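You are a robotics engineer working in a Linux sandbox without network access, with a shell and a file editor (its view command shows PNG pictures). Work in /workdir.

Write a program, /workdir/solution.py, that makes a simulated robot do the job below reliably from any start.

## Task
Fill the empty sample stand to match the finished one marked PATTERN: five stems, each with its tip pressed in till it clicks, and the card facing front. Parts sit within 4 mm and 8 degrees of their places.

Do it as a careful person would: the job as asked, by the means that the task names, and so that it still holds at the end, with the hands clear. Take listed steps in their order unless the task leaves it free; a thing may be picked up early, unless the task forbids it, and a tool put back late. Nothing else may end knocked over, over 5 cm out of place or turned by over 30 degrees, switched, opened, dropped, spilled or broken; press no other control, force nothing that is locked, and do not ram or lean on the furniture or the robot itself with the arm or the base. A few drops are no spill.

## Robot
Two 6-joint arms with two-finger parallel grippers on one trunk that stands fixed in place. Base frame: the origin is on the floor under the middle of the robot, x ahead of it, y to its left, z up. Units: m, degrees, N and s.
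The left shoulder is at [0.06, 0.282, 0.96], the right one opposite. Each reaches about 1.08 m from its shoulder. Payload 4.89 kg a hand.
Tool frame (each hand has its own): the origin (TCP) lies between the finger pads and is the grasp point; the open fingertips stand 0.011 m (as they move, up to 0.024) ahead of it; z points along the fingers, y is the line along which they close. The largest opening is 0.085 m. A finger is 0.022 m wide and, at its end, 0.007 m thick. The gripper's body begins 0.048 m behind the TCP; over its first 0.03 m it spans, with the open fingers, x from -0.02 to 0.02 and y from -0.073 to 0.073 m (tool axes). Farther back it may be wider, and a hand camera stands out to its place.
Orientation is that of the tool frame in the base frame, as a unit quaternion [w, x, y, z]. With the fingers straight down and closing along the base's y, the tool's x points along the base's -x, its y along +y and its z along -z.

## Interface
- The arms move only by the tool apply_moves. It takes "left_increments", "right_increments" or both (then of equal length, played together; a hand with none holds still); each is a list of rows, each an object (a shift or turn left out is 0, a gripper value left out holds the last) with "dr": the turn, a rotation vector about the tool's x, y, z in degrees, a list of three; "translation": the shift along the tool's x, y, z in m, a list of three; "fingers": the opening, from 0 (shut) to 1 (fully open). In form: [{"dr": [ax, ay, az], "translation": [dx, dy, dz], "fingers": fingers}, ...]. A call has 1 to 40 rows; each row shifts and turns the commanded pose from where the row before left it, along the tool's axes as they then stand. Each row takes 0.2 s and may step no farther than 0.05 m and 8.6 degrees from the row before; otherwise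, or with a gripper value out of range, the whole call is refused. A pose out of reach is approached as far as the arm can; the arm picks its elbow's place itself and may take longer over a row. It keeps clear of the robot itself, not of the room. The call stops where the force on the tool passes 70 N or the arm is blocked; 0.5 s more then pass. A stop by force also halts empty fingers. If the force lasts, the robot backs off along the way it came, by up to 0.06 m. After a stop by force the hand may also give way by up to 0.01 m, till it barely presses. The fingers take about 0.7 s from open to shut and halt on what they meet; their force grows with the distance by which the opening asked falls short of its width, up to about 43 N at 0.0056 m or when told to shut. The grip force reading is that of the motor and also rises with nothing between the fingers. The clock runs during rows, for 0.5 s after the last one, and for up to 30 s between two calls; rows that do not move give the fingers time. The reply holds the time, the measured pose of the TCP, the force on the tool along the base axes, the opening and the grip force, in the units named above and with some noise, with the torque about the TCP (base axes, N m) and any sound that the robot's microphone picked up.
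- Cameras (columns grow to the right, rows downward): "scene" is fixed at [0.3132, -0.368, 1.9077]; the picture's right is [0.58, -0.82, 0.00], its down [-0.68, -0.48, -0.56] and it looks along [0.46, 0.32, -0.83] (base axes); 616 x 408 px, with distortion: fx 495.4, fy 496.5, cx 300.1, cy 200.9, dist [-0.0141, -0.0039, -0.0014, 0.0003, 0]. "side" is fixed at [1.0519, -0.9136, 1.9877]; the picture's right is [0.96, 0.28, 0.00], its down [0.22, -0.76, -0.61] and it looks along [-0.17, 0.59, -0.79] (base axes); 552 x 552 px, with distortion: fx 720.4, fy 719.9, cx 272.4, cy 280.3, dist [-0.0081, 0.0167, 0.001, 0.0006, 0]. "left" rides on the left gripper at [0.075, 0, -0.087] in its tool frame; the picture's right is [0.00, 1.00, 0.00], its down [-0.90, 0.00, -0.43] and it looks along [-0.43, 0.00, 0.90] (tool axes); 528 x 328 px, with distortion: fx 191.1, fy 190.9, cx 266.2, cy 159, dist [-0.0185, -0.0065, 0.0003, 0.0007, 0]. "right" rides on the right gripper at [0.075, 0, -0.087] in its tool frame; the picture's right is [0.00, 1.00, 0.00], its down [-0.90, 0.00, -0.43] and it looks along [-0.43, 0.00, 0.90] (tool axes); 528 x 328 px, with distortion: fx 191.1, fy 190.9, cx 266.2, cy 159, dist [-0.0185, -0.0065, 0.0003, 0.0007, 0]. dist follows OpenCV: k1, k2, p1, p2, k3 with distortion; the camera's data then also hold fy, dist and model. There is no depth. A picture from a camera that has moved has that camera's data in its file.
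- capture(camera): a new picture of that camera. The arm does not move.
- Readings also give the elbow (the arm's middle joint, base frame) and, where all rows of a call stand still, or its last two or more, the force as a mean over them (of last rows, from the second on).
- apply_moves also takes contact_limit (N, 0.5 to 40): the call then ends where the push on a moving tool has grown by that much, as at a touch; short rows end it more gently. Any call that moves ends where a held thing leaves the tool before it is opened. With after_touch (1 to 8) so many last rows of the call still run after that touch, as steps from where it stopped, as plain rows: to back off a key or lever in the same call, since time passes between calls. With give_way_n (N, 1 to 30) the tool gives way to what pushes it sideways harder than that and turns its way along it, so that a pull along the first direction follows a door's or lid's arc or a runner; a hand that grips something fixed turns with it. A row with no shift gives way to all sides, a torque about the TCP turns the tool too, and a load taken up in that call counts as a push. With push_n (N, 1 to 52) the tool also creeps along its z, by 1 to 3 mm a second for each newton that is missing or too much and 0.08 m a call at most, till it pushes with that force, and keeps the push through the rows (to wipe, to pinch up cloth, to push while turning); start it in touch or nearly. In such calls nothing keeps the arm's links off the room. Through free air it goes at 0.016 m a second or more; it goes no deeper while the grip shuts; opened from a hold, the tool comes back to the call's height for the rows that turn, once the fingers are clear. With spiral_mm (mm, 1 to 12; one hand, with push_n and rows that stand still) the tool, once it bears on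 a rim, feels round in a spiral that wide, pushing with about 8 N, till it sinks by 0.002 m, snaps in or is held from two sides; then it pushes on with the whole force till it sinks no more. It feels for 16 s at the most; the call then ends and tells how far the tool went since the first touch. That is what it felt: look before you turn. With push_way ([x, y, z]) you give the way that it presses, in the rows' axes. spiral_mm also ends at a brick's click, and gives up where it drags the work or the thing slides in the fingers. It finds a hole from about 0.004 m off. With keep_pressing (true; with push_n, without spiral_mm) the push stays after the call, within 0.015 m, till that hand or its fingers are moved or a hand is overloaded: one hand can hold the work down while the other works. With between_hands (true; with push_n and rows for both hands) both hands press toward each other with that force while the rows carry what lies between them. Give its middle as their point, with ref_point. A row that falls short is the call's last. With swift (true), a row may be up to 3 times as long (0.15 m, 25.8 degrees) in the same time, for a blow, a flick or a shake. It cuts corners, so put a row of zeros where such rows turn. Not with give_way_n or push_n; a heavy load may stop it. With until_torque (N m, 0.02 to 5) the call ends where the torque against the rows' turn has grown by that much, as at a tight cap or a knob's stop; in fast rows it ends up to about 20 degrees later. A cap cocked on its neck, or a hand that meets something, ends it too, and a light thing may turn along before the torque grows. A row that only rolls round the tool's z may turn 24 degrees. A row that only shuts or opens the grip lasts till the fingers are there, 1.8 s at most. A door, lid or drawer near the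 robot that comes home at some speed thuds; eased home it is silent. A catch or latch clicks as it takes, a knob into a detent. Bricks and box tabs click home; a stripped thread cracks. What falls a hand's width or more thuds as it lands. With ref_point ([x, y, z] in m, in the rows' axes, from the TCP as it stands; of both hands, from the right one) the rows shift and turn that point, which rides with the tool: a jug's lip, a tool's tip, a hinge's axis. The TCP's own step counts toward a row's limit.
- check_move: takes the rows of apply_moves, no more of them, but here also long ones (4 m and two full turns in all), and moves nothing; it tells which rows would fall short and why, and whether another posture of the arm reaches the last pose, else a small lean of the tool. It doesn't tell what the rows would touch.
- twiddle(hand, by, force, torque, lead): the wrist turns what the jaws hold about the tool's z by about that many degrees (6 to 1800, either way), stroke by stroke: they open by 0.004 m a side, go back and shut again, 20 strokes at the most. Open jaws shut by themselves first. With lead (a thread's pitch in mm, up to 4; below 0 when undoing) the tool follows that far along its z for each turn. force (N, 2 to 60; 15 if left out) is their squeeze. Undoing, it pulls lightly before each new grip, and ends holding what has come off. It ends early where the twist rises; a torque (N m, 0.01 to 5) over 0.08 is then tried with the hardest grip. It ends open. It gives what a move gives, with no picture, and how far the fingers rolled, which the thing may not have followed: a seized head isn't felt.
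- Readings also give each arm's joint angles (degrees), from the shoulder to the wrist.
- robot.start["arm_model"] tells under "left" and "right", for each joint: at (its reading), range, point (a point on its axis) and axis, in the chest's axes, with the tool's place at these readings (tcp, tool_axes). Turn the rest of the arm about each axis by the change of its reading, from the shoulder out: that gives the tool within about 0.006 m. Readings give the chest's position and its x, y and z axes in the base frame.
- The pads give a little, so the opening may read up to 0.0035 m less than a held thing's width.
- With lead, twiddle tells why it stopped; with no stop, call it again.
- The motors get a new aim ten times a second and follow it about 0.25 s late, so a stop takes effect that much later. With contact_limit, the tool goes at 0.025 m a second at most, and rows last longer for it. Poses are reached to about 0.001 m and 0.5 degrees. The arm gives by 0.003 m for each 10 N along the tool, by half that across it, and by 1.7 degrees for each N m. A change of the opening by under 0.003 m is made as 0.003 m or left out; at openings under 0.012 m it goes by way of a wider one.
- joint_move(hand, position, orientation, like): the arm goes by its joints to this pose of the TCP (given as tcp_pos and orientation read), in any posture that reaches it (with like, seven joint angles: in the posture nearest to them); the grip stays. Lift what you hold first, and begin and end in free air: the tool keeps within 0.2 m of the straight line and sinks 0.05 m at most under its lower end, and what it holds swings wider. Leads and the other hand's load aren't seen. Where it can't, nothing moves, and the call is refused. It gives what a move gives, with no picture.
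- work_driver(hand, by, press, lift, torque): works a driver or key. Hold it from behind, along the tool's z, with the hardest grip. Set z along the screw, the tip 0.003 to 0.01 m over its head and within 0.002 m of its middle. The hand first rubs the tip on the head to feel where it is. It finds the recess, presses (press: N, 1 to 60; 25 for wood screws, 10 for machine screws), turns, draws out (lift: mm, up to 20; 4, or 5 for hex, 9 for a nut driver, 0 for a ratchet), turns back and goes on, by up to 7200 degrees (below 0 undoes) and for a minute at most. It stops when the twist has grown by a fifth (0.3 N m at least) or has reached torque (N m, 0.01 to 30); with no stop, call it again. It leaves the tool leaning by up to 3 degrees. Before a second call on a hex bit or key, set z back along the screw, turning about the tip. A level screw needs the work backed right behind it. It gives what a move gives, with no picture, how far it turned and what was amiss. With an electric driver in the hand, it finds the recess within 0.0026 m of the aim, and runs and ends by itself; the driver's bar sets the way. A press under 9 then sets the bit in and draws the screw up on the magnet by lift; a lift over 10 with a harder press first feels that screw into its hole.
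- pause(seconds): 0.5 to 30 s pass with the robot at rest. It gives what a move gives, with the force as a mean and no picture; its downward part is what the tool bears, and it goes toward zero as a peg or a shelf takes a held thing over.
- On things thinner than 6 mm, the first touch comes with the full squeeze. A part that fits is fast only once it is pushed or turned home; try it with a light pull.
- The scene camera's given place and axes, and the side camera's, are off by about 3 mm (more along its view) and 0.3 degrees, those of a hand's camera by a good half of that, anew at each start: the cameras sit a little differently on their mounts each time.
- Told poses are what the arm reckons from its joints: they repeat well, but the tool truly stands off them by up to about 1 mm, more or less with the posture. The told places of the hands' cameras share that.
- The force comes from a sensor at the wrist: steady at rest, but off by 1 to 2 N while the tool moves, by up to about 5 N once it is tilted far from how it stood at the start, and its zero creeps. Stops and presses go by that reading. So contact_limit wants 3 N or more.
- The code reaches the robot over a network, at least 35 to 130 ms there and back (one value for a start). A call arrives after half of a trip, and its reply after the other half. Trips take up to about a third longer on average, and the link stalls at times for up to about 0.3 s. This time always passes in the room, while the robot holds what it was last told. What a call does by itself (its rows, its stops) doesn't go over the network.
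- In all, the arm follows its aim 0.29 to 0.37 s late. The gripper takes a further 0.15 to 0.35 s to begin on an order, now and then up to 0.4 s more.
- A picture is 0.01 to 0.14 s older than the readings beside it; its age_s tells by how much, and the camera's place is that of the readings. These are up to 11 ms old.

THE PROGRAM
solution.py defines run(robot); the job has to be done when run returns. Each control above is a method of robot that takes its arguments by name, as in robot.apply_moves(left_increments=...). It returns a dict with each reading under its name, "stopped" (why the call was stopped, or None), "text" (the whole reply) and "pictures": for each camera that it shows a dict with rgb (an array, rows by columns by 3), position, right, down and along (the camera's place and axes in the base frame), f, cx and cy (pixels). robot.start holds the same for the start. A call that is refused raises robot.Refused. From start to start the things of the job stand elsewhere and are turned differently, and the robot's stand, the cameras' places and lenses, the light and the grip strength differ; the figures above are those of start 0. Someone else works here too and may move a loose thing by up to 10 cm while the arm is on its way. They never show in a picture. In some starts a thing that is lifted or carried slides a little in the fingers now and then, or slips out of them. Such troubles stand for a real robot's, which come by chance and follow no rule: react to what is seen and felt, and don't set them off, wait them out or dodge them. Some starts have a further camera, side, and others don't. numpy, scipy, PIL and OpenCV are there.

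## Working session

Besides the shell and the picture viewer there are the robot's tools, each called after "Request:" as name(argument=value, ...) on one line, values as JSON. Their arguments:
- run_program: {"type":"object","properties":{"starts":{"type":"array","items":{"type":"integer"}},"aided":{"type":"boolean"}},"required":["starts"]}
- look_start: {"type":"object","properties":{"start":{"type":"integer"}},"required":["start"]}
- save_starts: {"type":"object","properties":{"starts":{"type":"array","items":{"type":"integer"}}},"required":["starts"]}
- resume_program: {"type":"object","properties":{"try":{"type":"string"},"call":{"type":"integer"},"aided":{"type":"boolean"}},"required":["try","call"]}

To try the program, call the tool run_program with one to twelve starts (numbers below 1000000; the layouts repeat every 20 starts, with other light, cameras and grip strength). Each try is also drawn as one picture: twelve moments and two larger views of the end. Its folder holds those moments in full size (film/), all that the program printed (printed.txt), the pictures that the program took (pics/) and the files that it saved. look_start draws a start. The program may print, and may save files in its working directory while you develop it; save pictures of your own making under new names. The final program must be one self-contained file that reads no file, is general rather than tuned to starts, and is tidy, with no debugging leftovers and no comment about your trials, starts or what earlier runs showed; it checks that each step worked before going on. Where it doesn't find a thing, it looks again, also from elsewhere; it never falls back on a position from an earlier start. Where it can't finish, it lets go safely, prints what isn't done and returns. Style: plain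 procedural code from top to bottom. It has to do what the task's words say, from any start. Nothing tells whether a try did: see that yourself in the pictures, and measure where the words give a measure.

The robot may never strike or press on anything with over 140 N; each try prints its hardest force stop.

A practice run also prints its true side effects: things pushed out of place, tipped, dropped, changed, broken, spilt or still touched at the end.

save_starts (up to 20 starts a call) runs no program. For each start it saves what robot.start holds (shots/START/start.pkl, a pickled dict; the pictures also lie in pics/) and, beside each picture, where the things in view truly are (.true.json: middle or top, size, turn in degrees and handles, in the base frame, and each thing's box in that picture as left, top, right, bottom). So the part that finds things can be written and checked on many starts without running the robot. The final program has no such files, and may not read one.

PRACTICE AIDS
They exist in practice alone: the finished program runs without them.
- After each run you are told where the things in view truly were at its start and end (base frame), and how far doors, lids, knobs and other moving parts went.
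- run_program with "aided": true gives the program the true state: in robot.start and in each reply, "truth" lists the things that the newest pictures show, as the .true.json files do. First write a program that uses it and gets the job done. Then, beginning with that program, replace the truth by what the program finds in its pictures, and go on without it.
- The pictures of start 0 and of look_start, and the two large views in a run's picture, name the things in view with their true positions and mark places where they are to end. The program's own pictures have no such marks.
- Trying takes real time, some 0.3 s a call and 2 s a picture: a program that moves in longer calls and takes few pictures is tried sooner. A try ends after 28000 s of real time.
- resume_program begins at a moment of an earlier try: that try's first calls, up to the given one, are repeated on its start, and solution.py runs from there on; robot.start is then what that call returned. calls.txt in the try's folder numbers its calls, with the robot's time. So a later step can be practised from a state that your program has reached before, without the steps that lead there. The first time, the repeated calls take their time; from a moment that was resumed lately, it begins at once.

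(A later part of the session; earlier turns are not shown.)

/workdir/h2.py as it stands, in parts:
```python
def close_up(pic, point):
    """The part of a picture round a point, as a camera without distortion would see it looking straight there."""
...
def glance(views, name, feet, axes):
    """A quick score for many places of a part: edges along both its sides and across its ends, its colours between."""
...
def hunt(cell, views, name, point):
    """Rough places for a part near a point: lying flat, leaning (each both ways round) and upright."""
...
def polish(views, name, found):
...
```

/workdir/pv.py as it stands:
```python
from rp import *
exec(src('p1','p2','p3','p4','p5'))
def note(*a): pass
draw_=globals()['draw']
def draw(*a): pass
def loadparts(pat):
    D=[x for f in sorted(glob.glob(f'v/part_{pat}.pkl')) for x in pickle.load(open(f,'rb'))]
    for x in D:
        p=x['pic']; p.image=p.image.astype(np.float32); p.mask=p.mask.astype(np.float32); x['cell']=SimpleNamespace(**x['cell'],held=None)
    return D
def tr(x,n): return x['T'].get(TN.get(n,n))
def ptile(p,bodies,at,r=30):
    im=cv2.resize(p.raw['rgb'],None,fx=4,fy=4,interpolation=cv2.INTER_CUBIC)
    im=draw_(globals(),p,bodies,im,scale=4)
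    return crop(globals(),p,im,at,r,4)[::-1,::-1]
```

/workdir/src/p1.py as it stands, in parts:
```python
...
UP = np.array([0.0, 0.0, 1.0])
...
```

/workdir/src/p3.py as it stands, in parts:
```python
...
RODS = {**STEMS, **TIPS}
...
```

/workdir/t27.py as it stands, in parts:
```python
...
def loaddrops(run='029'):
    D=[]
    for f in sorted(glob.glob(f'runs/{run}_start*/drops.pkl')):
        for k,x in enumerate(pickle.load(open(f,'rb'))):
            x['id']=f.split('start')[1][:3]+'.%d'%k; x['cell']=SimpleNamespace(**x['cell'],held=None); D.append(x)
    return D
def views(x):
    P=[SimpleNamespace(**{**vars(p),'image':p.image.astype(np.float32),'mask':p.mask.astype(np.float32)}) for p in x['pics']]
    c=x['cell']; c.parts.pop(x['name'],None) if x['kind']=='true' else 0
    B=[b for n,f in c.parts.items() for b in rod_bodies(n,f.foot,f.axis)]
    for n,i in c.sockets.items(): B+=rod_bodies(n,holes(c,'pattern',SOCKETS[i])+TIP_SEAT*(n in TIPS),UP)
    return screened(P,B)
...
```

```bash
cd /workdir; sed -n 1,330p src/p5.py
```

```text
# ---------------------------------------------------------------- looking round

SEEN = 0.24


def holds(cell, hand):
    return cell.held is not None and cell.held.hand == hand


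def look_from(cell, hand, pose, fingers=FULL_OPENING):
    park(cell, OTHER[hand])
    if holds(cell, hand):
        pose, fingers = shifted(pose, 0.07 * UP), None
    travel(cell, hand, within_reach(hand, pose), fingers)
    return take(cell, hand)


def first_look(cell):
    """Calibrate the hands' cameras and find roughly where the stands and boards are."""
    pics = []
    for hand, ys in (("left", (0.08, 0.3)), ("right", (-0.16, -0.4))):
        pics += [look_from(cell, hand, (np.array([0.58, y, 0.98]), tool(0, 15))) for y in ys]
        calibrate(cell, hand, pics[-2:])
    spots = {}
    for name, look in LOOKS.items():
        spots[name], score = best_spot(pics, look, spots.values(), (0.74, 0), 0.55)
        note("first", name, spots[name], score)
    back = max(spots["tip board"][0] + 0.04, spots["pattern"][0] + 0.005)
    cell.spots, cell.area = spots, (back - 0.21, back + 0.07, spots["tip board"][1] - 0.25, spots["pattern"][1] + 0.2)


def overview(cell):
    """Pictures of the whole work area, from in front and from above."""
    pics, back = [], cell.area[1]
    for hand, ys in (("left", (cell.spots["pattern"][1] + 0.02, cell.spots["stand"][1] + 0.06)),
                     ("right", cell.spots["tip board"][1] + np.array([0.09, -0.11]))):
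        rows = [(back - 0.22, 0.91, 25), (back - 0.1, 0.92, 10 if back > 0.9 else 0)]
        for y in ys:
            pics += [look_from(cell, hand, (np.array([x, y, z]), tool(0, tilt))) for x, z, tilt in rows]
            rows.reverse()
    return pics


def update_spots(cell, pics):
    on_board = [name for name in STEMS if name not in cell.placed]
    for name, look in LOOKS.items():
        spot, score = cell.spots[name], 0
        if {"tip board": cell.card_in == name, "stem board": len(on_board) > 0}.get(name, True):
            others = [other for key, other in cell.spots.items() if key != name]
            spot, score = best_spot(pics, look, others, spot, 0.13)
        nearest = sorted(pics, key=lambda pic: np.linalg.norm(pic.eye[:2] - spot[:2] + [0.08, 0]))[:3]
        cell.spots[name], support = fit_spot(cell, nearest, name, spot)
        note("spot", name, cell.spots[name], score, support)


def read_pattern(cell, pics):
    sockets = holes(cell, "pattern", SOCKETS)
    places = {**assign(pics, STEMS, sockets), **assign(pics, TIPS, sockets + TIP_SEAT)}
    note("pattern", [(name[:3], *found) for name, found in places.items()])
    cell.sockets = {name: index for name, (index, _) in places.items()}


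def look_at(cell, target, options, hands=None):
    """A picture of a point from close by, or None if no free hand can get a view of it."""
    options = list(options)
    for hand in hands or hands_for(target):
        pose = None if holds(cell, hand) else viewpoint(cell, hand, target, options)
        if pose:
            return look_from(cell, hand, pose, WATCH_OPENING)
    return None


def lost(cell):
    """The parts whose places are not known.  A tip that is pressed in goes with its stem."""
    return [name for name in RODS if name not in cell.parts and not (cell.held and cell.held.name == name)
            and not (name in cell.pressed and stem_for(cell, name) not in cell.placed)]


def inspect(cell, point):
    """Look at a point from above and from aside.  If a lost part is there, note its place."""
    lines = [(0, 15), (0, -12), (90, 15), (-90, 15), (0, 0), (0, 30), (45, 30), (-45, 30)]
    first = look_at(cell, point + 0.008 * UP, close_views(lines))
    if first is None:
        return
    views = screened([first], known_parts(cell))
    guesses = {name: loose_near(views, name, point) for name in lost(cell)}
    names = sorted(guesses, key=lambda name: -guesses[name].score)[:2]
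    note("inspect", point, [(name[:3], guesses[name].score) for name in names])
    best = guesses[names[0]]
    if best.score < 0.15:
        return
    middle = middle_of(names[0], best)
    lines = [(bearing(best.axis) + off, slope) for slope in (30, 42) for off in (90, -90, 55, -55, 125, -125, 0, 180)]
    lines = [line for line in lines if tool(*line)[:, 2] @ unit(middle - first.eye) < 0.93]
    second = look_at(cell, middle + 0.003 * UP, close_views(lines), (first.hand, OTHER[first.hand]))
    if second is None:
        return
    views = screened([first, second], known_parts(cell))
    fits = [(name, settle(views, name, hunt(views, name, middle_of(name, guess), bearing(guess.axis) + flip)))
            for name in names for guess in [guesses[name]] if guess.score > 0.6 * best.score for flip in (0, 180)]
    name, found = max(fits, key=lambda entry: entry[1].sharp + entry[1].score / 2)
    note("fits", [(key[:3], fitted.sharp, fitted.score) for key, fitted in fits], name, middle_of(name, found), found.axis)
    draw("fit", views, lambda pic: rod_bodies(name, found.foot, found.axis), found.foot)
    if found.sharp > 0.6 and found.score > SEEN:
        cell.parts[name] = at_rest(cell, name, found)
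        take_stock(cell)


def search(cell, pics):
    """Look closely at the likeliest places for the lost parts, taking more pictures and widening the search."""
    front, back, right, left = cell.area
    checked = []
    for xs, beyond in (((), 0), ((back - 0.025,), 0), ((front + 0.07, back - 0.13), 0.08)):
        if not lost(cell):
            return
        for point in grid(xs, np.arange(right + 0.08, left - 0.1, 0.16), [BENCH + 0.02]).reshape(-1, 3):
            pic = look_at(cell, point, close_views([(0, 5), (0, -10), (0, 20)], [0.2]))
            pics += [pic] if pic else []
        chances = dict.fromkeys(lost(cell), 3)
        area = front, back + beyond, right - beyond, left + beyond
        for score, name, point in loose_candidates(cell, pics, lost(cell), area):
            fresh = all(np.linalg.norm(point - other) > 0.015 for other in checked)
            if fresh and score > 0.08 and chances[name] and name not in cell.parts:
                note("candidate", name, score, point)
                chances[name] -= 1
                checked.append(point)
                inspect(cell, point)


def at_goal(cell, name):
    found = cell.parts[name]
    return found.axis[2] == 1 and np.linalg.norm(found.foot - goal_of(cell, name)[0]) < 0.005


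def take_stock(cell):
    cell.placed = {name for name in cell.parts if at_goal(cell, name) and (name in STEMS or name in cell.pressed)}
    for name in cell.placed:
        cell.parts[name].loose = False


def survey(cell):
    """Look over the bench: where the stands, boards and parts are, and what is in place."""
    if not cell.spots:
        first_look(cell)
    pics = overview(cell)
    update_spots(cell, pics)
    if not cell.sockets:
        measure_area(cell, pics)
        read_pattern(cell, pics)
    note("card", [card_shows(pics, card_pose(name, cell.spots[name])) for name in ("tip board", "stand")])
    cell.parts = {name: found for name, found in cell.parts.items() if found.loose}
    standing = find_standing(cell, pics)
    note("standing", [(name[:3], found.score) for name, found in standing.items()])
    cell.parts.update({name: standing[name] for name in lost(cell) if standing[name].score > SEEN})
    take_stock(cell)
    for name in RODS:
        foot = goal_of(cell, name)[0]
        if name in lost(cell) and (name in STEMS or stem_for(cell, name) in cell.placed):
            if name in cell.pressed or standing_near(pics, name, foot).score > 0.12:
                inspect(cell, foot + 0.011 * UP)
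    search(cell, pics)


# ---------------------------------------------------------------- picking up

def sight_part(cell, pic, name):
    """Measure a part's place in a picture taken from close over it.  Returns how far it was off."""
    old = cell.parts.pop(name)
    if old.axis[2] < 1:
        found = settle([pic], name, old)
        seen = found.sharp > 0.55 and found.score > 0.15
    else:
        steps = grid(span(0.004, 0.001), span(0.006, 0.0005), [0])
        shifts = steps @ turn(UP, bearing(old.foot - pic.eye)).T
        scores = match([pic], name, old.foot + shifts, UP)
        edges = edge_scores([pic], rod_bodies(name, old.foot, UP), shifts)
        best = np.argmax(scores + edges - abs(steps) @ [80, 15, 0])
        found = place(old.foot + shifts[best], UP, scores[best])
        seen = found.score > SEEN
    note("sight", name, found.score, getattr(found, "sharp", 0), (found.foot - old.foot) * 1000)
    draw("sight", [pic], lambda pic: rod_bodies(name, found.foot, found.axis), found.foot)
    if not seen:
        raise Setback(f"the {name} is no longer where it was")
    cell.parts[name] = found
    return np.linalg.norm(found.foot - old.foot) + 0.02 * np.linalg.norm(found.axis - old.axis)


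def sight_card(cell, pic):
    old = cell.spots[cell.card_in]
    spot, support = fit_spot(cell, [pic], cell.card_in, old, 0.005)
    note("sight card", support, spot - old)
    if support < 0.35:
        raise Setback("the card is no longer where it was")
    cell.spots[cell.card_in] = spot
    return np.linalg.norm(spot[:2] - old[:2])


def hover(cell, plan):
    """Bring the open hand over the place where it is to grip."""
    prisms, shape = obstacles(cell), hand_points(HOVER_OPENING)
    poses = [within_reach(plan.hand, shifted(plan.pose, high * UP)) for high in (0.04, 0.06, 0.08, 0.1, 0.12)]
    park(cell, OTHER[plan.hand])
    travel(cell, plan.hand, next((pose for pose in poses if clearance(plan.hand, pose, shape, prisms) > 0.008), poses[-1]),
           max(HOVER_OPENING, plan.width))


def approach(cell, name, planner):
    """Hover over a thing and look at it till its place is certain.  Returns the plan for gripping it."""
    plan, certain = planner(cell, name), False
    for _ in range(4):
        if plan is None:
            return None
        hover(cell, plan)
        if certain:
            return plan
        pic = take(cell, plan.hand)
        certain = (sight_card(cell, pic) if name == "card" else sight_part(cell, pic, name)) < 0.004
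        old, plan = plan, planner(cell, name)
        if (plan and plan.hand == old.hand and np.linalg.norm(plan.pose[0] - old.pose[0]) < 0.012
                and np.trace(plan.pose[1].T @ old.pose[1]) > 2.93):
            return plan
    raise Setback(f"the {name} could not be made out clearly")


def feel_down(cell, hand, drop):
    """Lower the hand gently.  Returns True if it touched something on the way."""
    return move(cell, hand, shifted(cell.aim[hand], -drop * UP), step=0.002, touch=3.5)


def rise(cell, hand, by):
    move(cell, hand, shifted(cell.aim[hand], by * UP), step=0.005, rest=3)


def grasp(cell, name, plan):
    """Go down round a thing and shut the fingers.  Returns the force reading of the free hand."""
    hand, lowest = plan.hand, carry(plan.pose, hand_points(plan.width))[:, 2].min()
    grounded = name != "card" and lies(cell.parts[name]) and lowest < level_under(cell, plan.pose[0]) + 0.003
    high = shifted(plan.pose, (cell.aim[hand][0][2] - plan.pose[0][2]) * UP)
    move(cell, hand, within_reach(hand, high), fingers=plan.width, rest=3)
    free = load(cell, hand)
    down = [within_reach(hand, pose) for pose in poses_between(hand, high, shifted(plan.pose, 0.008 * UP), 0.01)]
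    touched = move(cell, hand, *down, step=0.005, touch=6) or feel_down(cell, hand, 0.013 if grounded else 0.008)
    short = measured(cell, hand)[0][2] - plan.pose[0][2]
    note("pick", name, hand, touched, short * 1000)
    cell.parts.pop(name, None)
    cell.pressed.discard(name)
    if short > 0.003:
        raise Setback(f"something is in the way of the {name}")
    if touched:
        rise(cell, hand, 0.0012)
    width = set_fingers(cell, hand, 0)
    note("width", width * 1000)
    if width < EMPTY:
        set_fingers(cell, hand, plan.width)
        raise Setback(f"the fingers missed the {name}")
    cell.held = SimpleNamespace(name=name, hand=hand, grip=plan.grip, planned=plan.grip)
    return free


def pick(cell, name, plan):
    free = grasp(cell, name, plan)
    if name == "card":
        cell.card_in = None
    rise(cell, plan.hand, 0.01)
    note("lift", load(cell, plan.hand) - free)
    if name != "card" and load(cell, plan.hand) < free - 2.5:
        rise(cell, plan.hand, -0.0095)
        release(cell)
        raise Setback(f"the {name} sticks in its board")
    rise(cell, plan.hand, 0.015)


# ---------------------------------------------------------------- putting down

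def release(cell):
    hand, cell.held = cell.held.hand, None
    set_fingers(cell, hand, max(opening(cell, hand) + 0.012, 0.022))


def lay_down(cell):
    """Lay the held stem or tip on a free patch of the bench, if may be so that it is easy to take again."""
    name, hand = cell.held.name, cell.held.hand
    prisms, (front, back, right, left) = obstacles(cell), cell.area
    points = grid(np.arange(front + 0.09, back - 0.08, 0.02), np.arange(right + 0.1, left - 0.1, 0.02), [BENCH])
    room = np.minimum(distance(points, prisms), 0.06) - 0.03 * abs(points[:, 1] - cell.spots["stand"][1] + 0.12)
    choice = None
    for point, facing, lean in itertools.product(points[np.argsort(-room)[:20]], (-135, 135, -100, 100, -45, 45), (1, -1)):
        foot, axis = lying(name, point, facing)
        axes = turn(UP, facing + 90 - 90 * lean) @ turn([0, 1, 0], lean * RODS[name].lie)
        pose = compose((foot, axes), inverse(cell.held.grip))
        if clearance(hand, pose, hand_points(0.03), prisms) > 0.008:
            cell.parts[name] = place(foot, axis)
            handy = plan_pick(cell, name)
            choice = (pose, point) if handy or not choice else choice
            del cell.parts[name]
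            if handy:
                break
    if choice is None:
        raise Setback(f"there is no room to lay the {name} down")
    park(cell, OTHER[hand])
    travel(cell, hand, shifted(choice[0], 0.04 * UP))
    feel_down(cell, hand, 0.048)
    rise(cell, hand, 0.001)
    release(cell)
    rise(cell, hand, 0.02)
    inspect(cell, choice[1])


def nudged(pose, numbers):
    return pose[0] + numbers[:3], turn(numbers[3:6]) @ pose[1]


def sight_goal(cell, pics, turned):
    """Measure the held thing's goal in the two hands' pictures.

    Returns it, and the shift that brings the watching camera into register with the holder's."""
    name = cell.held.name
    if name in TIPS:
        stem, steps = stem_for(cell, name), span(0.005, 0.001)
        seat, axes = goal_of(cell, name, turned)
        shifts = grid(steps, steps, [0])
        colours = np.mean([match([pic], stem, seat - TIP_SEAT + shifts, UP) for pic in pics], 0)
        best = np.argmax(colours + edge_scores(pics, rod_bodies(stem, seat - TIP_SEAT, UP), shifts))
        goal, score, spread = (seat + shifts[best], axes), colours[best], (0.5, 0.5, 0.01)
        bodies = rod_bodies(stem, goal[0] - TIP_SEAT, UP)
    else:
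        cell.spots["stand"], score = fit_spot(cell, pics, "stand", cell.spots["stand"], 0.004)
        goal, spread = goal_of(cell, name, turned), (0.2, 0.2, 0.5)
```

```bash
cd /workdir; sed -n 330,600p src/p5.py; cat src/dev.py
```

```text
        goal, spread = goal_of(cell, name, turned), (0.2, 0.2, 0.5)
        bodies = bodies_of(cell, "stand", cell.spots["stand"])
        if name in STEMS:
            bodies = [holes(cell, "stand", lathe((18.8, 9.9), at=SOCKETS[cell.sockets[stem], :2] * 1000))
                      for stem in STEMS if stem not in cell.placed and abs(cell.sockets[stem] - cell.sockets[name]) < 2]
    bodies = [local(goal, body) for body in bodies]

    def model(numbers, pic):
        return [carry(nudged(goal, numbers), body) + numbers[6:] * (pic is pics[1]) for body in bodies]

    numbers, support = fit(pics, model, np.zeros(9), (0.002, 0.002, 0.001, *spread, 0.001, 0.001, 0.001),
                           (3, 2, 1.5, 1.5), 0.04)
    note("goal", name, score, support, numbers[:3] * 1000, numbers[3:6], numbers[6:] * 1000)
    draw("goal", pics, lambda pic: model(numbers, pic), goal[0])
    if score < 0.15:
        raise Setback(f"the place for the {name} is no longer where it was")
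    return (goal[0] + numbers[:3], turn(UP, numbers[5]) @ goal[1]), numbers[6:]


def sight_held(cell, own, others):
    """Measure the held thing's pose in the hand.  Returns how far that moves its foot.

    own are the holding hand's pictures, others the changes that the watching hand sees."""
    name, planned, pads_centre = cell.held.name, cell.held.planned, np.array([0, 0, 0.019])
    shifts = grid(span(0.009, 0.001), [0], span(0.009, 0.001))
    trials = []
    for angle in span(20, 4):
        swung = turn([0, 1, 0], angle)
        trial = pads_centre + swung @ (planned[0] - pads_centre), swung @ planned[1]
        scores = -12 * np.linalg.norm(shifts, axis=1) - 0.012 * abs(angle)
        for views, weight in ((own, 1), (others, 0.5)):
            for view in views:
                pose, moves = compose(view.holder, trial), shifts @ view.holder[1].T
                scores += weight * edge_scores([view], [carry(pose, body) for body in SHAPES[name]], moves) / len(views)
                if views is others and name in RODS:
                    scores += 0.6 * np.tanh(cover_scores(view, name, pose, moves) / (40 if name in TIPS else 200)) / len(views)
        trials.append((scores.max(), angle, shifted(trial, shifts[scores.argmax()])))
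    score, angle, trial = max(trials)

    def grip_for(numbers):
        return compose(trial, (numbers[:3], turn(numbers[3:])))

    def model(numbers, view):
        return [carry(compose(view.holder, grip_for(numbers)), body) for body in SHAPES[name]]

    spread = (0.001, 0.001, 0.001, 2, 2, 1 if name == "card" else 0.01)
    numbers, support = fit(own + others, model, np.zeros(6), spread, (2.5, 2, 1.5, 1.5))
    old, cell.held.grip = cell.held.grip, grip_for(numbers)
    note("held", name, score, angle, support, local(planned, cell.held.grip[0]) * 1000,
         Rotation.from_matrix(planned[1].T @ cell.held.grip[1]).as_rotvec(degrees=True))
    draw("held", [own[-1], others[-1]], lambda view: model(numbers, view), carry(own[-1].holder, cell.held.grip[0]))
    return np.linalg.norm(cell.held.grip[0] - old[0])


def over_goal(cell, goal, gap):
    """The hand's pose that holds the thing so far above the mouth of its goal."""
    return compose(shifted(goal, (depth_of(cell.held.name) + gap) * UP), inverse(cell.held.grip))


def hold_over(cell, goal, gap):
    name, hand, pose = cell.held.name, cell.held.hand, over_goal(cell, goal, gap)
    if clearance(hand, pose, hand_points(0.01), obstacles(cell, partners(cell, name))) < 0:
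        raise Setback(f"the {name} has turned too far in the fingers")
    move(cell, hand, shifted(pose, 0.004 * UP), pose, step=0.015, rest=2)


def line_up(cell, turned):
    """Measure the goal while the hand is raised, then the held thing as it comes down.  Returns the goal."""
    name, hand = cell.held.name, cell.held.hand
    first, empty = take(cell, hand), take(cell, OTHER[hand])
    goal, register = sight_goal(cell, [first, empty], turned)
    first.holder, own, others = first.pose, [first], []
    stem = rod_bodies(stem_for(cell, name), goal[0] - TIP_SEAT, UP) if name in TIPS else []
    for gap in (0.016, 0.008, 0.012, 0.008):
        hold_over(cell, goal, gap)
        near, far = take(cell, hand), take(cell, OTHER[hand])
        near.holder = far.holder = near.pose
        far.eye = far.eye - register
        side = np.sign(local(near.pose, far.eye)[1])
        finger = [body for body in finger_bodies(near.pose, opening(cell, hand))
                  if side * local(near.pose, body)[:, 1].mean() > -0.002]
        own += screened([near], stem)
        others += screened([far if name == "card" else changes(far, empty)], stem + finger)
        if sight_held(cell, own, others) < 0.0006 and len(others) > 1:
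            break
    return goal


def above_goal(cell, goal):
    """How far the held thing still is above its goal."""
    return compose(measured(cell, cell.held.hand), cell.held.grip)[0][2] - goal[0][2]


def feel_round(cell, hand):
    """Let the held thing feel round for its hole under a light push."""
    cell.reading = cell.robot.apply_moves(**{hand + "_increments": [{}, {}]}, push_n=5, spiral_mm=4,
                                          push_way=(-UP @ cell.aim[hand][1]).tolist())
    cell.aim[hand] = measured(cell, hand)
    move(cell, hand)


def lower_in(cell, goal):
    """Lower the held stem or card.  Tells whether it went "in", stood on the "rim" or met "air"."""
    hand = cell.held.hand
    touched = feel_down(cell, hand, above_goal(cell, goal) + 0.006)
    note("lower", touched, above_goal(cell, goal) * 1000)
    if touched and cell.held.name in STEMS and above_goal(cell, goal) > 0.0055:
        before = measured(cell, hand)[0]
        feel_round(cell, hand)
        note("spiral", cell.reading["stopped"], above_goal(cell, goal) * 1000, (measured(cell, hand)[0] - before) * 1000)
    return "air" if not touched else "in" if above_goal(cell, goal) < 0.0055 else "rim"


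def press_in(cell, goal):
    """Press the held tip down in small steps.  Tells whether it went "in", stood on the "rim" or met "air".

    A shank that has found the bore sinks as the push grows; one that stands on the rim does not.
    Only a tip that has clicked counts as pressed."""
    hand, met, cell.clicked = cell.held.hand, None, False
    free = load(cell, hand)
    feel_down(cell, hand, max(above_goal(cell, goal) - 0.005, 0))
    for _ in range(24):
        move(cell, hand, shifted(cell.aim[hand], -0.0012 * UP), rest=2)
        push, left = load(cell, hand) - free, above_goal(cell, goal)
        note("press", push, left * 1000, cell.clicked)
        if cell.clicked:
            rise(cell, hand, max(0.0006 * push - 0.001, 0.001))
            cell.pressed.add(cell.held.name)
            return "in"
        if met is None and push > 2:
            met = left
        if left < -0.002 if met is None else push > (8 if met - left < 0.0012 else 24) or met - left > 0.009:
            break
    if met is None or met < 0.001:
        return "air"
    return "in" if met - left > 0.0025 else "rim"


def feel_for(cell, goal):
    """Try the likeliest places round the goal in turn.  Returns True once the held thing is in."""
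    name, hand = cell.held.name, cell.held.hand
    offsets = grid(span(0.0072, 0.0004), span(0.004, 0.0004), [0])
    apart = np.linalg.norm(offsets[:, None] - offsets, axis=-1)
    belief = (1 + ((offsets / [0.002, 0.0012, 1]) ** 2).sum(1)) ** -2.0
    for _ in range(6):
        best = np.argmax((apart < 0.001) @ belief)
        hold_over(cell, shifted(goal, goal[1] @ offsets[best]), 0.004)
        note("peck", offsets[best, :2] * 1000)
        outcome = press_in(cell, goal) if name in TIPS else lower_in(cell, goal)
        if outcome == "in":
            return True
        belief[apart[best] < (0.0037 if outcome == "air" else 0.001)] *= 0.03
        rise(cell, hand, depth_of(name) + 0.007 - min(above_goal(cell, goal), depth_of(name)))
    return False


def leave_in(cell, goal):
    """Let go of the held thing at its goal."""
    name = cell.held.name
    release(cell)
    if name == "card":
        cell.card_in = "stand"
    elif name in STEMS or name in cell.pressed:
        cell.parts[name] = place(goal[0])
        cell.placed.add(name)
    else:
        raise Setback(f"the {name} has not clicked")


def put(cell):
    name, hand = cell.held.name, cell.held.hand
    plan = plan_put(cell, name, hand, cell.held.grip)
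    if plan is None:
        raise Setback(f"the {name} can't be brought to its place as it is held")
    turned, view = plan
    park(cell, OTHER[hand])
    travel(cell, hand, over_goal(cell, goal_of(cell, name, turned), RAISED))
    travel(cell, OTHER[hand], view, WATCH_OPENING)
    for _ in range(2):
        goal = line_up(cell, turned)
        if feel_for(cell, goal):
            leave_in(cell, goal)
            park(cell, OTHER[hand])
            return
        hold_over(cell, goal, RAISED)
    raise Setback(f"the {name} would not go in")


# ---------------------------------------------------------------- the job

def unfinished(cell):
    names = sorted(RODS, key=lambda name: (name in TIPS, cell.sockets.get(name, 0)))
    return [name for name in names if name not in cell.placed] + ["card"] * (cell.card_in != "stand")


def ready(cell, name):
    if name == "card":
        return cell.card_in == "tip board"
    return name in cell.parts and (name in STEMS or stem_for(cell, name) in cell.placed)


def fit_in(cell, name):
    """Bring a thing to its place, first laying it elsewhere if it lies awkwardly."""
    plan = approach(cell, name, plan_pick)
    if plan is None and name != "card" and lies(cell.parts[name]):
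        rescue = approach(cell, name, plan_rescue)
        if rescue:
            pick(cell, name, rescue)
            lay_down(cell)
            plan = approach(cell, name, plan_pick) if name in cell.parts else None
    if plan and name in TIPS and at_goal(cell, name):
        grasp(cell, name, plan)
        press_in(cell, goal_of(cell, name))
        leave_in(cell, goal_of(cell, name))
    elif plan:
        pick(cell, name, plan)
        put(cell)


def withdraw(cell):
    for hand in sorted(SIDE, key=lambda hand: -cell.aim[hand][0][2]):
        park(cell, hand)


def run(robot):
    cell = SimpleNamespace(robot=robot, reading=robot.start, aim={}, mounts={}, lens_shift={}, white={}, held=None,
                           clicked=False, area=(0.70, 0.77, -0.45, 0.45), spots={}, parts={}, sockets={},
                           placed=set(), pressed=set(), card_in="tip board")
    for hand in SIDE:
        pose, raw = measured(cell, hand), robot.start["pictures"][hand]
        cell.aim[hand], cell.lens_shift[hand], cell.white[hand] = pose, np.zeros(3), np.float32([200] * 3)
        cell.mounts[hand] = local(pose, raw["position"]), np.array([raw["right"], raw["down"], raw["along"]]) @ pose[1]
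    tries = dict.fromkeys([*RODS, "card"], 0)
    for _ in range(30):
        try:
            if cell.held and cell.held.name in RODS:
                lay_down(cell)
            withdraw(cell)
            survey(cell)
            if cell.held:
                put(cell)
            left = [name for name in unfinished(cell) if tries[name] < 6]
            if not left:
                break
            for name in sorted(left, key=lambda name: (name == "card", tries[name] > 1)):
                tries[name] += 1
                if ready(cell, name):
                    fit_in(cell, name)
        except (Setback, robot.Refused) as trouble:
            print("Setback:", trouble)
            note("SETBACK", trouble)
    withdraw(cell)
    print("Not done: " + ", ".join(unfinished(cell)) if unfinished(cell) else "The stand matches the pattern.")


# ================= development wrapper
import sys,pickle,time,traceback
NOTES=[]; SKETCH=[]
def _f(x):
    if isinstance(x,(float,np.floating)): return '%.3f'%x if abs(x)<1 else '%.1f'%x
    if isinstance(x,(list,tuple,np.ndarray)): return '['+' '.join(_f(v) for v in x)+']'
    return str(x)
def note(*a): NOTES.append('%d '%(len(REC.log)-1)+' '.join(_f(x) for x in a))
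_note=note
def note(*a):
    _note(*a)
    if a[0]=='SETBACK' and sum('SETBACK' in n for n in NOTES)>=SETBACKS: raise Enough
def draw(tag,pics,model,at): pass
LIMIT=800; SETBACKS=12; DROP=0.5; CARDDROP=0
def slim(d):
    if not isinstance(d,dict): return d
    return {**d,'text':d.get('text','')[-300:],'pictures':{c:{k:v for k,v in p.items() if k!='rgb'} for c,p in (d.get('pictures') or {}).items()}}
class Enough(BaseException): pass
class Rec:
    Refused=None
    def __init__(s,r):
        s.r=r; s.Refused=r.Refused; s.log=[]; s.truth={}; s.held=None; s.dropped=[]; s.rng=np.random.default_rng(int(r.start["pictures"]["left"]["rgb"].sum())); s.start=s.strip(r.start); s.log.append(('start',{},r.start))
    def strip(s,d):
        t=d.get('truth')
        if t:
            for x in (t.get('things') if isinstance(t,dict) else t): s.truth[x['name']]=x
        return {k:v for k,v in d.items() if k!='truth'}
    def call(s,n,k):
        if type(s.r).__name__=='Fake' or n!='apply_moves' or not(DROP or CARDDROP): return getattr(s.r,n)(**k)
        held=sys._getframe(2).f_locals['cell'].held; key=[a for a in k if a.endswith('increments')][0]
        if held is not s.held:
            s.held=held; s.wait=-1
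            if held and s.rng.random()<(CARDDROP if held.name=='card' else DROP)*0.5**s.dropped.count(held.name): s.wait=s.rng.choice([1,2,2,2,2,3,4,5])
        if held and key.startswith(held.hand) and len(k)==1 and not any('fingers' in r for r in k[key]):
            s.wait-=1
            if s.wait==-1:
                s.dropped.append(held.name); note('INJECT',held.name); m=s.rng.integers(1,len(k[key])+1)
                d=s.r.apply_moves(**{key:k[key][:m]+[{'fingers':0.3}]+[{}]*(2 if m<36 else 0)} if m<40 else {key:[{'fingers':0.3}]})
                d=s.r.apply_moves(**{key:[{'fingers':0},{}]}); return {**d,'stopped':'injected'}
        return s.r.apply_moves(**k)
    def __getattr__(s,n):
        def f(**k):
            if len(s.log)>LIMIT: raise Enough
            try: d=s.call(n,k)
            except s.Refused as e:
                s.log.append((n,k,str(e))); raise
            s.log.append((n,k,d))
            if d.get('heard') and d['heard']!='snap': note('HEARD',d['heard'])
            return s.strip(d)
        return f
_run=run
def run(robot):
    global REC
    REC=Rec(robot); t=time.time(); c=time.process_time()
    try: _run(REC)
    except Enough: pass
    except Exception: note(traceback.format_exc()); raise
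    finally:
        note('END real',time.time()-t,'cpu',time.process_time()-c,'sim',[d['time_s'] for n,k,d in REC.log if isinstance(d,dict) and 'time_s' in d][-1])
        if type(robot).__name__!='Fake': pickle.dump([(n,k,slim(d)) for n,k,d in REC.log],open('log.pkl','wb')); open('notes.txt','w').write('\n'.join(NOTES)+'\n')
```

```bash
cd /workdir; cat h2.py; cat t27.py; cat t29.py; cat w1.py
```

```text
def close_up(pic, point):
    """The part of a picture round a point, as a camera without distortion would see it looking straight there."""
    along = unit(point - pic.eye)
    right = unit(np.cross(pic.axes[1], along))
    axes, focal = np.array([right, np.cross(along, right), along]), 1.25 * pic.raw["f"]
    rays = grid(np.arange(200) - 99.5, np.arange(200) - 99.5, [focal])[:, [1, 0, 2]] @ axes
    pixels = project(pic, pic.eye + rays / focal).reshape(200, 200, 2)
    view = SimpleNamespace(eye=pic.eye, axes=axes, image=sample(pic.image, pixels), mask=sample(pic.mask, pixels),
                           raw=dict(f=focal, fy=focal, cx=100, cy=100, dist=[0] * 5))
    smooth = cv2.GaussianBlur(view.image, (0, 0), SIG)
    slope = ((np.gradient(smooth, axis=1) + 1j * np.gradient(smooth, axis=0)))
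    grain = (slope ** 2).sum(-1) / ((abs(slope) ** 2).sum(-1) + CC ** 2)
    view.grain = np.dstack([grain.real, grain.imag, view.mask]).astype(np.float32)
    return view

SIG=1.0; CC=0.015
def glance(views, name, feet, axes):
    """A quick score for many places of a part: edges along both its sides and across its ends, its colours between."""
    part, total, weights = RODS[name], 0.0, 0.0
    rings = np.linspace(1, len(part.heights) - 2, 9).round().astype(int)
    colours, which = np.unique(part.colours[rings], axis=0, return_inverse=True)
    heights, radii = np.float32(part.heights[rings]), np.float32(part.radii[rings])
    for view in views:
        foot, axis = np.float32((feet - view.eye) @ view.axes.T), np.float32(np.broadcast_to(axes, feet.shape) @ view.axes.T)
        def at(h):
            scale = view.raw["f"] / (foot[:, 2:] + h * axis[:, 2:])
            return ((foot[:, :1] + h * axis[:, :1]) + 1j * (foot[:, 1:2] + h * axis[:, 1:2])) * scale + (99.5 + 99.5j), scale
        def look(image, z):
            return sample(image, np.ascontiguousarray(z, np.complex64).view(np.float32).reshape(*z.shape, 2))
        def edge(z, normal):
            g = look(view.grain, z); n = normal * normal
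            return g[..., 0] * n.real + g[..., 1] * n.imag, g[..., 2]
        centres, scale = at(heights)
        way = centres[:, -1:] - centres[:, :1] + 1e-6
        way /= abs(way)
        (left, a), (right, b) = (edge(centres + side * way * radii * scale, 1j * way) for side in (1j, -1j))
        like = np.dstack([likeness(view.image, 1.2 * colour, 0.45, 0.08) for colour in colours]).astype(np.float32)
        colour = look(like, centres).reshape(*centres.shape, -1)[:, np.arange(9), which.ravel()]
        ends, scale = at(np.float32([0, part.length]))
        caps, c = edge(ends + way * abs(axis[:, 2:]) * scale * np.float32([-part.radii[0], part.radii[-1]]), way)
        sides = (left + right + 2 * np.minimum(left, right)) / 4
        seen = a * b
        total = total + (seen * (sides + 0.3) * colour).sum(1) / 9 + 0.15 * (caps * c).sum(1) * colour.mean(1)
        weights = weights + seen.mean(1)
    return total / np.maximum(weights, 0.7 * len(views))


def best_few(views, name, feet, axes, count):
    order = np.argsort(-glance(views, name, feet, axes))[:count]
    return feet[order], axes[order]


def hunt(cell, views, name, point):
    """Rough places for a part near a point: lying flat, leaning (each both ways round) and upright."""
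    half, random = RODS[name].length / 2, np.random.default_rng(0)
    points = point + grid(span(0.028, 0.002), span(0.028, 0.002), [0])
    points[:, 2] = ground(cell, points)
    headings = np.arange(0, 360, 6)
    feet, axes = lying(name, np.repeat(points, len(headings), 0), np.tile(headings, len(points)))
    feet, axes = best_few(views[:1], name, feet, axes, 3000)
    starts = [("flat", *best_few(views, name, feet, axes, 300))]
    nearer, leans = grid(np.arange(-0.012, 0.03, 0.003), span(45, 11) + 90).T
    middles = (feet + half * axes)[:150, None] + nearer[:, None] * unit(views[0].eye - point)
    axes = direction(np.degrees(np.arctan2(axes[:150, 1:2], axes[:150, :1])), leans)
    starts.append(("lean", *best_few(views, name, (middles - half * axes).reshape(-1, 3), axes.reshape(-1, 3), 300)))
    found = []
    for kind, feet, axes in starts:
        for way in (1, -1):
            keep = way * (axes @ axes[0]) > 0
            f, a = feet[keep][:20], axes[keep][:20]
            if not len(f):
                f, a = feet[:20] + 2 * half * axes[:20], -axes[:20]
            if kind == "lean":
                for spread in (1, 0.7, 0.5, 0.35):
                    parents = np.arange(400) % len(f)
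                    noise = spread * random.normal(size=(2, 400, 3)) * (np.arange(400) >= len(f))[:, None]
                    middles, a = (f + half * a)[parents] + 0.002 * noise[0], a[parents] + 0.12 * noise[1]
                    a /= np.linalg.norm(a, axis=1, keepdims=True)
                    f, a = best_few(views, name, middles - half * a, a, 20)
            found.append(place(f[0], a[0])); found[-1].kind = kind
    feet = np.vstack([points + [dx, dy, 0] for dx in (0, 0.001) for dy in (0, 0.001)])
    f, a = best_few(views, name, feet, np.tile(UP, (len(feet), 1)), 1)
    found.append(place(f[0], a[0])); found[-1].kind = "up"
    return found


def agree(views, bodies, shifts):
    total, count = np.zeros(len(shifts)), np.zeros(len(shifts))
    corners = np.vstack(bodies)
    for view in views:
        a, b, part, normals = outline(view, bodies)
        grain = sample(view.grain, project(view, corners[a] * (1 - part) + corners[b] * part + shifts[:, None]))
        x, y = normals.T
        total += (grain[..., 2] * (grain[..., 0] * (x * x - y * y) + grain[..., 1] * 2 * x * y)).sum(1)
        count += grain[..., 2].sum(1)
    return total / np.maximum(count, 0.5 * count.max() + 10)


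def polish(views, name, found):
    free = found.kind == "lean"
    def placed(numbers):
        axis = direction(*numbers[3:])
        return numbers[:3] - axis * RODS[name].length / 2, axis
    middle, facing = middle_of(name, found), bearing(found.axis)
    shifts = grid(span(0.007 if found.kind != "up" else 0.001, 0.001), span(0.001, 0.001), [0]) @ [found.axis if free else heading(facing), heading(facing + 90), UP]
    trials = [np.r_[middle, facing + angle, lean_of(found)] for angle in span(4, 4)]
    scores = [agree(views, rod_bodies(name, foot, axis), shifts) + match(views, name, foot + shifts, axis) / 2 for foot, axis in map(placed, trials)]
    i, j = np.unravel_index(np.argmax(scores), np.shape(scores))
    numbers, support = fit(views, lambda n, _: rod_bodies(name, *placed(n)), trials[i] + np.r_[shifts[j], 0, 0],
                           (0.001, 0.001, 0.002 if free else 1e-6, 3, 5 if free else 0.01), (2, 1.5, 1.5), 0.05)
    foot, axis = placed(numbers)
    out = place(foot, axis, match(views, name, foot[None], axis)[0]); out.kind = found.kind
    out.agree = agree(views, rod_bodies(name, foot, axis), np.zeros((1, 3)))[0]; out.support = support
    out.glance = glance(views, name, foot[None], axis)[0]
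    return out
from pv import *
from scipy.ndimage import gaussian_filter,map_coordinates
import time
exec(open('h2.py').read())
def loaddrops(run='029'):
    D=[]
    for f in sorted(glob.glob(f'runs/{run}_start*/drops.pkl')):
        for k,x in enumerate(pickle.load(open(f,'rb'))):
            x['id']=f.split('start')[1][:3]+'.%d'%k; x['cell']=SimpleNamespace(**x['cell'],held=None); D.append(x)
    return D
def views(x):
    P=[SimpleNamespace(**{**vars(p),'image':p.image.astype(np.float32),'mask':p.mask.astype(np.float32)}) for p in x['pics']]
    c=x['cell']; c.parts.pop(x['name'],None) if x['kind']=='true' else 0
    B=[b for n,f in c.parts.items() for b in rod_bodies(n,f.foot,f.axis)]
    for n,i in c.sockets.items(): B+=rod_bodies(n,holes(c,'pattern',SOCKETS[i])+TIP_SEAT*(n in TIPS),UP)
    return screened(P,B)
def tile(p,name,f,at,r=42):
    im=np.uint8(255*np.clip(p.image*0.8,0,1)**0.8); im=cv2.resize(im,None,fx=3,fy=3,interpolation=cv2.INTER_CUBIC)
    return crop(globals(),p,draw_(globals(),p,rod_bodies(name,f.foot,f.axis),im,scale=3),at,r,3)[::-1,::-1]
def errs(x,f):
    t=tr(x,x['name']); return np.linalg.norm(middle_of(x['name'],f)-t['centre'])*1000,abs(lean_of(f)-t['tilt'])
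if __name__=='__main__':
    D=loaddrops(); print(len(D),np.bincount([len(x['pics']) for x in D])); R=[]; t0=time.time()
    for x in D:
        if x['kind']!='true': continue
        V=views(x); n=x['name']; H=hunt(x['cell'],V,n,x['point'])
        A=[settle(V,n,h) for h in H]; B=[settle(V,n,close_in(V,n,h)) for h in H]
        for f in A+B: f.agree=agree(V,rod_bodies(n,f.foot,f.axis),np.zeros((1,3)))[0]
        a,b,c=[max(F,key=lambda f:f.agree+f.sharp/2+f.score/2) for F in (A,B,A+B)]
        R.append([*errs(x,H[0]),*errs(x,a),*errs(x,b),*errs(x,c),c.agree,c.sharp,c.score,H[0].score])
        if R[-1][6]>3 or R[-1][7]>10 or c.agree<0.6: print(x['id'],n[:5],len(V),tr(x,n)['tilt'],np.round(R[-1][:8]).astype(int),np.round(R[-1][8:],2))
    R=np.array(R); print(len(R),time.time()-t0); print([int(((R[:,k]>3)|(R[:,k+1]>10)).sum()) for k in (0,2,4,6)]); print(np.percentile(R,[5,50,90],axis=0).round(2))
from t27 import *
def quality(f): return f.agree+f.glance/2+f.score/2+0.12*(f.kind!='lean')
def work(x,n=None):
    V=[close_up(p,x['point']+0.01*UP) for p in views(x)]; n=n or x['name']
    return V,[polish(V,n,h) for h in hunt(x['cell'],V,n,x['point'])]
def one(x):
    V,F=work(x); return F
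if __name__=='__main__':
    import multiprocessing as mp
    cv2.setNumThreads(1)
    D=loaddrops(); t0=time.time(); D=[x for x in D if x['kind']=='true']
    FF=mp.Pool(2).map(one,D); pickle.dump(FF,open('v/ff.pkl','wb')); R=[]
    for x,F in zip(D,FF):
        c=max(F,key=quality); e=errs(x,c); b=min(F,key=lambda f:errs(x,f)[0]+errs(x,f)[1]/4); R.append([*e,c.agree,c.glance,c.score,c.support])
        if e[0]>3 or e[1]>10 or c.agree<0.5: print(x['id'],x['name'][:5],tr(x,x['name'])['tilt'],c.kind,np.round(e).astype(int),np.round(R[-1][2:],2),'| best',b.kind,np.round(errs(x,b)).astype(int),np.round([b.agree,b.glance,b.score],2))
    R=np.array(R); print(len(R),time.time()-t0,((R[:,0]>3)|(R[:,1]>10)).sum()); print(np.percentile(R,[5,50,90],axis=0).round(2))

def run(robot):
    cell = SimpleNamespace(robot=robot, reading=robot.start, aim={}, mounts={}, lens_shift={}, white={}, held=None,
                           clicked=False, area=(0.70, 0.77, -0.45, 0.45), spots={}, parts={}, sockets={},
                           placed=set(), pressed=set(), card_in="tip board")
    for hand in SIDE:
        pose, raw = measured(cell, hand), robot.start["pictures"][hand]
        cell.aim[hand], cell.lens_shift[hand], cell.white[hand] = pose, np.zeros(3), np.float32([200] * 3)
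        cell.mounts[hand] = local(pose, raw["position"]), np.array([raw["right"], raw["down"], raw["along"]]) @ pose[1]
    TN={'pink stem':'pink sample stem','white stem':'white sample stem','blue stem':'blue sample stem','gold stem':'gold sample stem','green stem':'green sample stem','flocked tip':'large flocked tip'}
    rng=REC.rng; data=[]
    first_look(cell); pics=overview(cell); update_spots(cell,pics); measure_area(cell,pics); read_pattern(cell,pics)
    cell.parts={n:f for n,f in find_standing(cell,pics).items() if f.score>SEEN}
    def keep(p): return SimpleNamespace(**{**vars(p),'image':p.image.astype(np.float16),'mask':p.mask.astype(np.uint8),'raw':{k:v for k,v in p.raw.items() if k!='rgb'}})
    def views(name,point,kind):
        first=look_at(cell,point+0.008*UP,close_views([(0, 10), (0, -12), (90, 15), (-90, 15), (0, 0), (0, 30), (45, 30), (-45, 30)]))
        if not first: note('noview',name,point); return
        P=[first]
        for side in (1,-1):
            lines=[(side*a,s) for s in (38,28) for a in (60,90,30,120,150,0)]
            lines=[l for l in lines if all(tool(*l)[:,2]@unit(point-p.eye)<0.92 for p in P)]
            p=look_at(cell,point+0.008*UP,close_views(lines),(first.hand,OTHER[first.hand]))
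            if p: P.append(p)
        data.append(dict(kind=kind,name=name,point=point,pics=[keep(p) for p in P],T=dict(REC.truth),cell=dict(spots=dict(cell.spots),parts=dict(cell.parts),area=cell.area,card_in=cell.card_in,sockets=cell.sockets)))
    def near(name):
        c=np.array(REC.truth[TN.get(name,name)]['centre']); p=c+rng.normal(size=3)*0.007; p[2]=level_under(cell,p); return p
    try:
        for name in [n for n in TIPS if n not in cell.parts]:
            if name in REC.truth: views(name,near(name),'true')
        for score,name,point in [c for c in loose_candidates(cell,pics,list(RODS),cell.area) if all(np.linalg.norm(c[2]-t['centre'])>0.035 for n,t in REC.truth.items() if n in TIPS or n in TN.values())][:9:3]:
            views(name,point,'false')
        for name in rng.permutation(list(cell.parts)):
            name=str(name)
            try:
                plan=approach(cell,name,plan_pick)
                if not plan: continue
                pick(cell,name,plan); turned,_=plan_put(cell,name,plan.hand,plan.grip); goal=goal_of(cell,name,turned); u=rng.random()
                home=compose(cell.aim[plan.hand],plan.grip)[0]
                if u<0.35: foot=goal[0]+rng.normal(size=3)*[0.005,0.005,0]+UP*rng.uniform(0.025,0.06)
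                elif u<0.55: foot=home+rng.normal(size=3)*[0.004,0.004,0]+UP*rng.uniform(0,0.04)
                else: foot=home+(goal[0]-home)*rng.random(); foot[2]=0.875
                travel(cell,plan.hand,compose((foot,goal[1]),inverse(plan.grip))); release(cell); cell.parts.pop(name,None)
                park(cell,plan.hand); robot.capture(camera='scene')
                p=near(name)
                if REC.truth[TN.get(name,name)]['centre'][2]>0.7: views(name,p,'true')
            except Setback as e:
                print(e); cell.held=None
    finally: pickle.dump(data,open('drops.pkl','wb'))
```

```bash
cd /workdir; cat pv.py | head -60; cat > t30.py <<'E'
from t29 import *
def allnames(x):
    V=[close_up(p,x['point']+0.01*UP) for p in views(x)]; out={}
    for n in RODS:
        t=time.process_time(); H=hunt(x['cell'],V,n,x['point']); t1=time.process_time()
        for h in H: h.glance=glance(V,n,h.foot[None],h.axis)[0]
        out[n]=(H,[polish(V,n,h) for h in H],t1-t,time.process_time()-t1)
    return out
if __name__=='__main__':
    import multiprocessing as mp
    cv2.setNumThreads(1)
    D=loaddrops(); t0=time.time()
    FF=mp.Pool(2).map(allnames,D,1); pickle.dump(FF,open('v/all.pkl','wb')); print(time.time()-t0)
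E
OMP_NUM_THREADS=1 timeout 3000 python3 t30.py
```

```text
from rp import *
exec(src('p1','p2','p3','p4','p5'))
def note(*a): pass
draw_=globals()['draw']
def draw(*a): pass
def loadparts(pat):
    D=[x for f in sorted(glob.glob(f'v/part_{pat}.pkl')) for x in pickle.load(open(f,'rb'))]
    for x in D:
        p=x['pic']; p.image=p.image.astype(np.float32); p.mask=p.mask.astype(np.float32); x['cell']=SimpleNamespace(**x['cell'],held=None)
    return D
def tr(x,n): return x['T'].get(TN.get(n,n))
def ptile(p,bodies,at,r=30):
    im=cv2.resize(p.raw['rgb'],None,fx=4,fy=4,interpolation=cv2.INTER_CUBIC)
    im=draw_(globals(),p,bodies,im,scale=4)
    return crop(globals(),p,im,at,r,4)[::-1,::-1]
326.3166334629059
```

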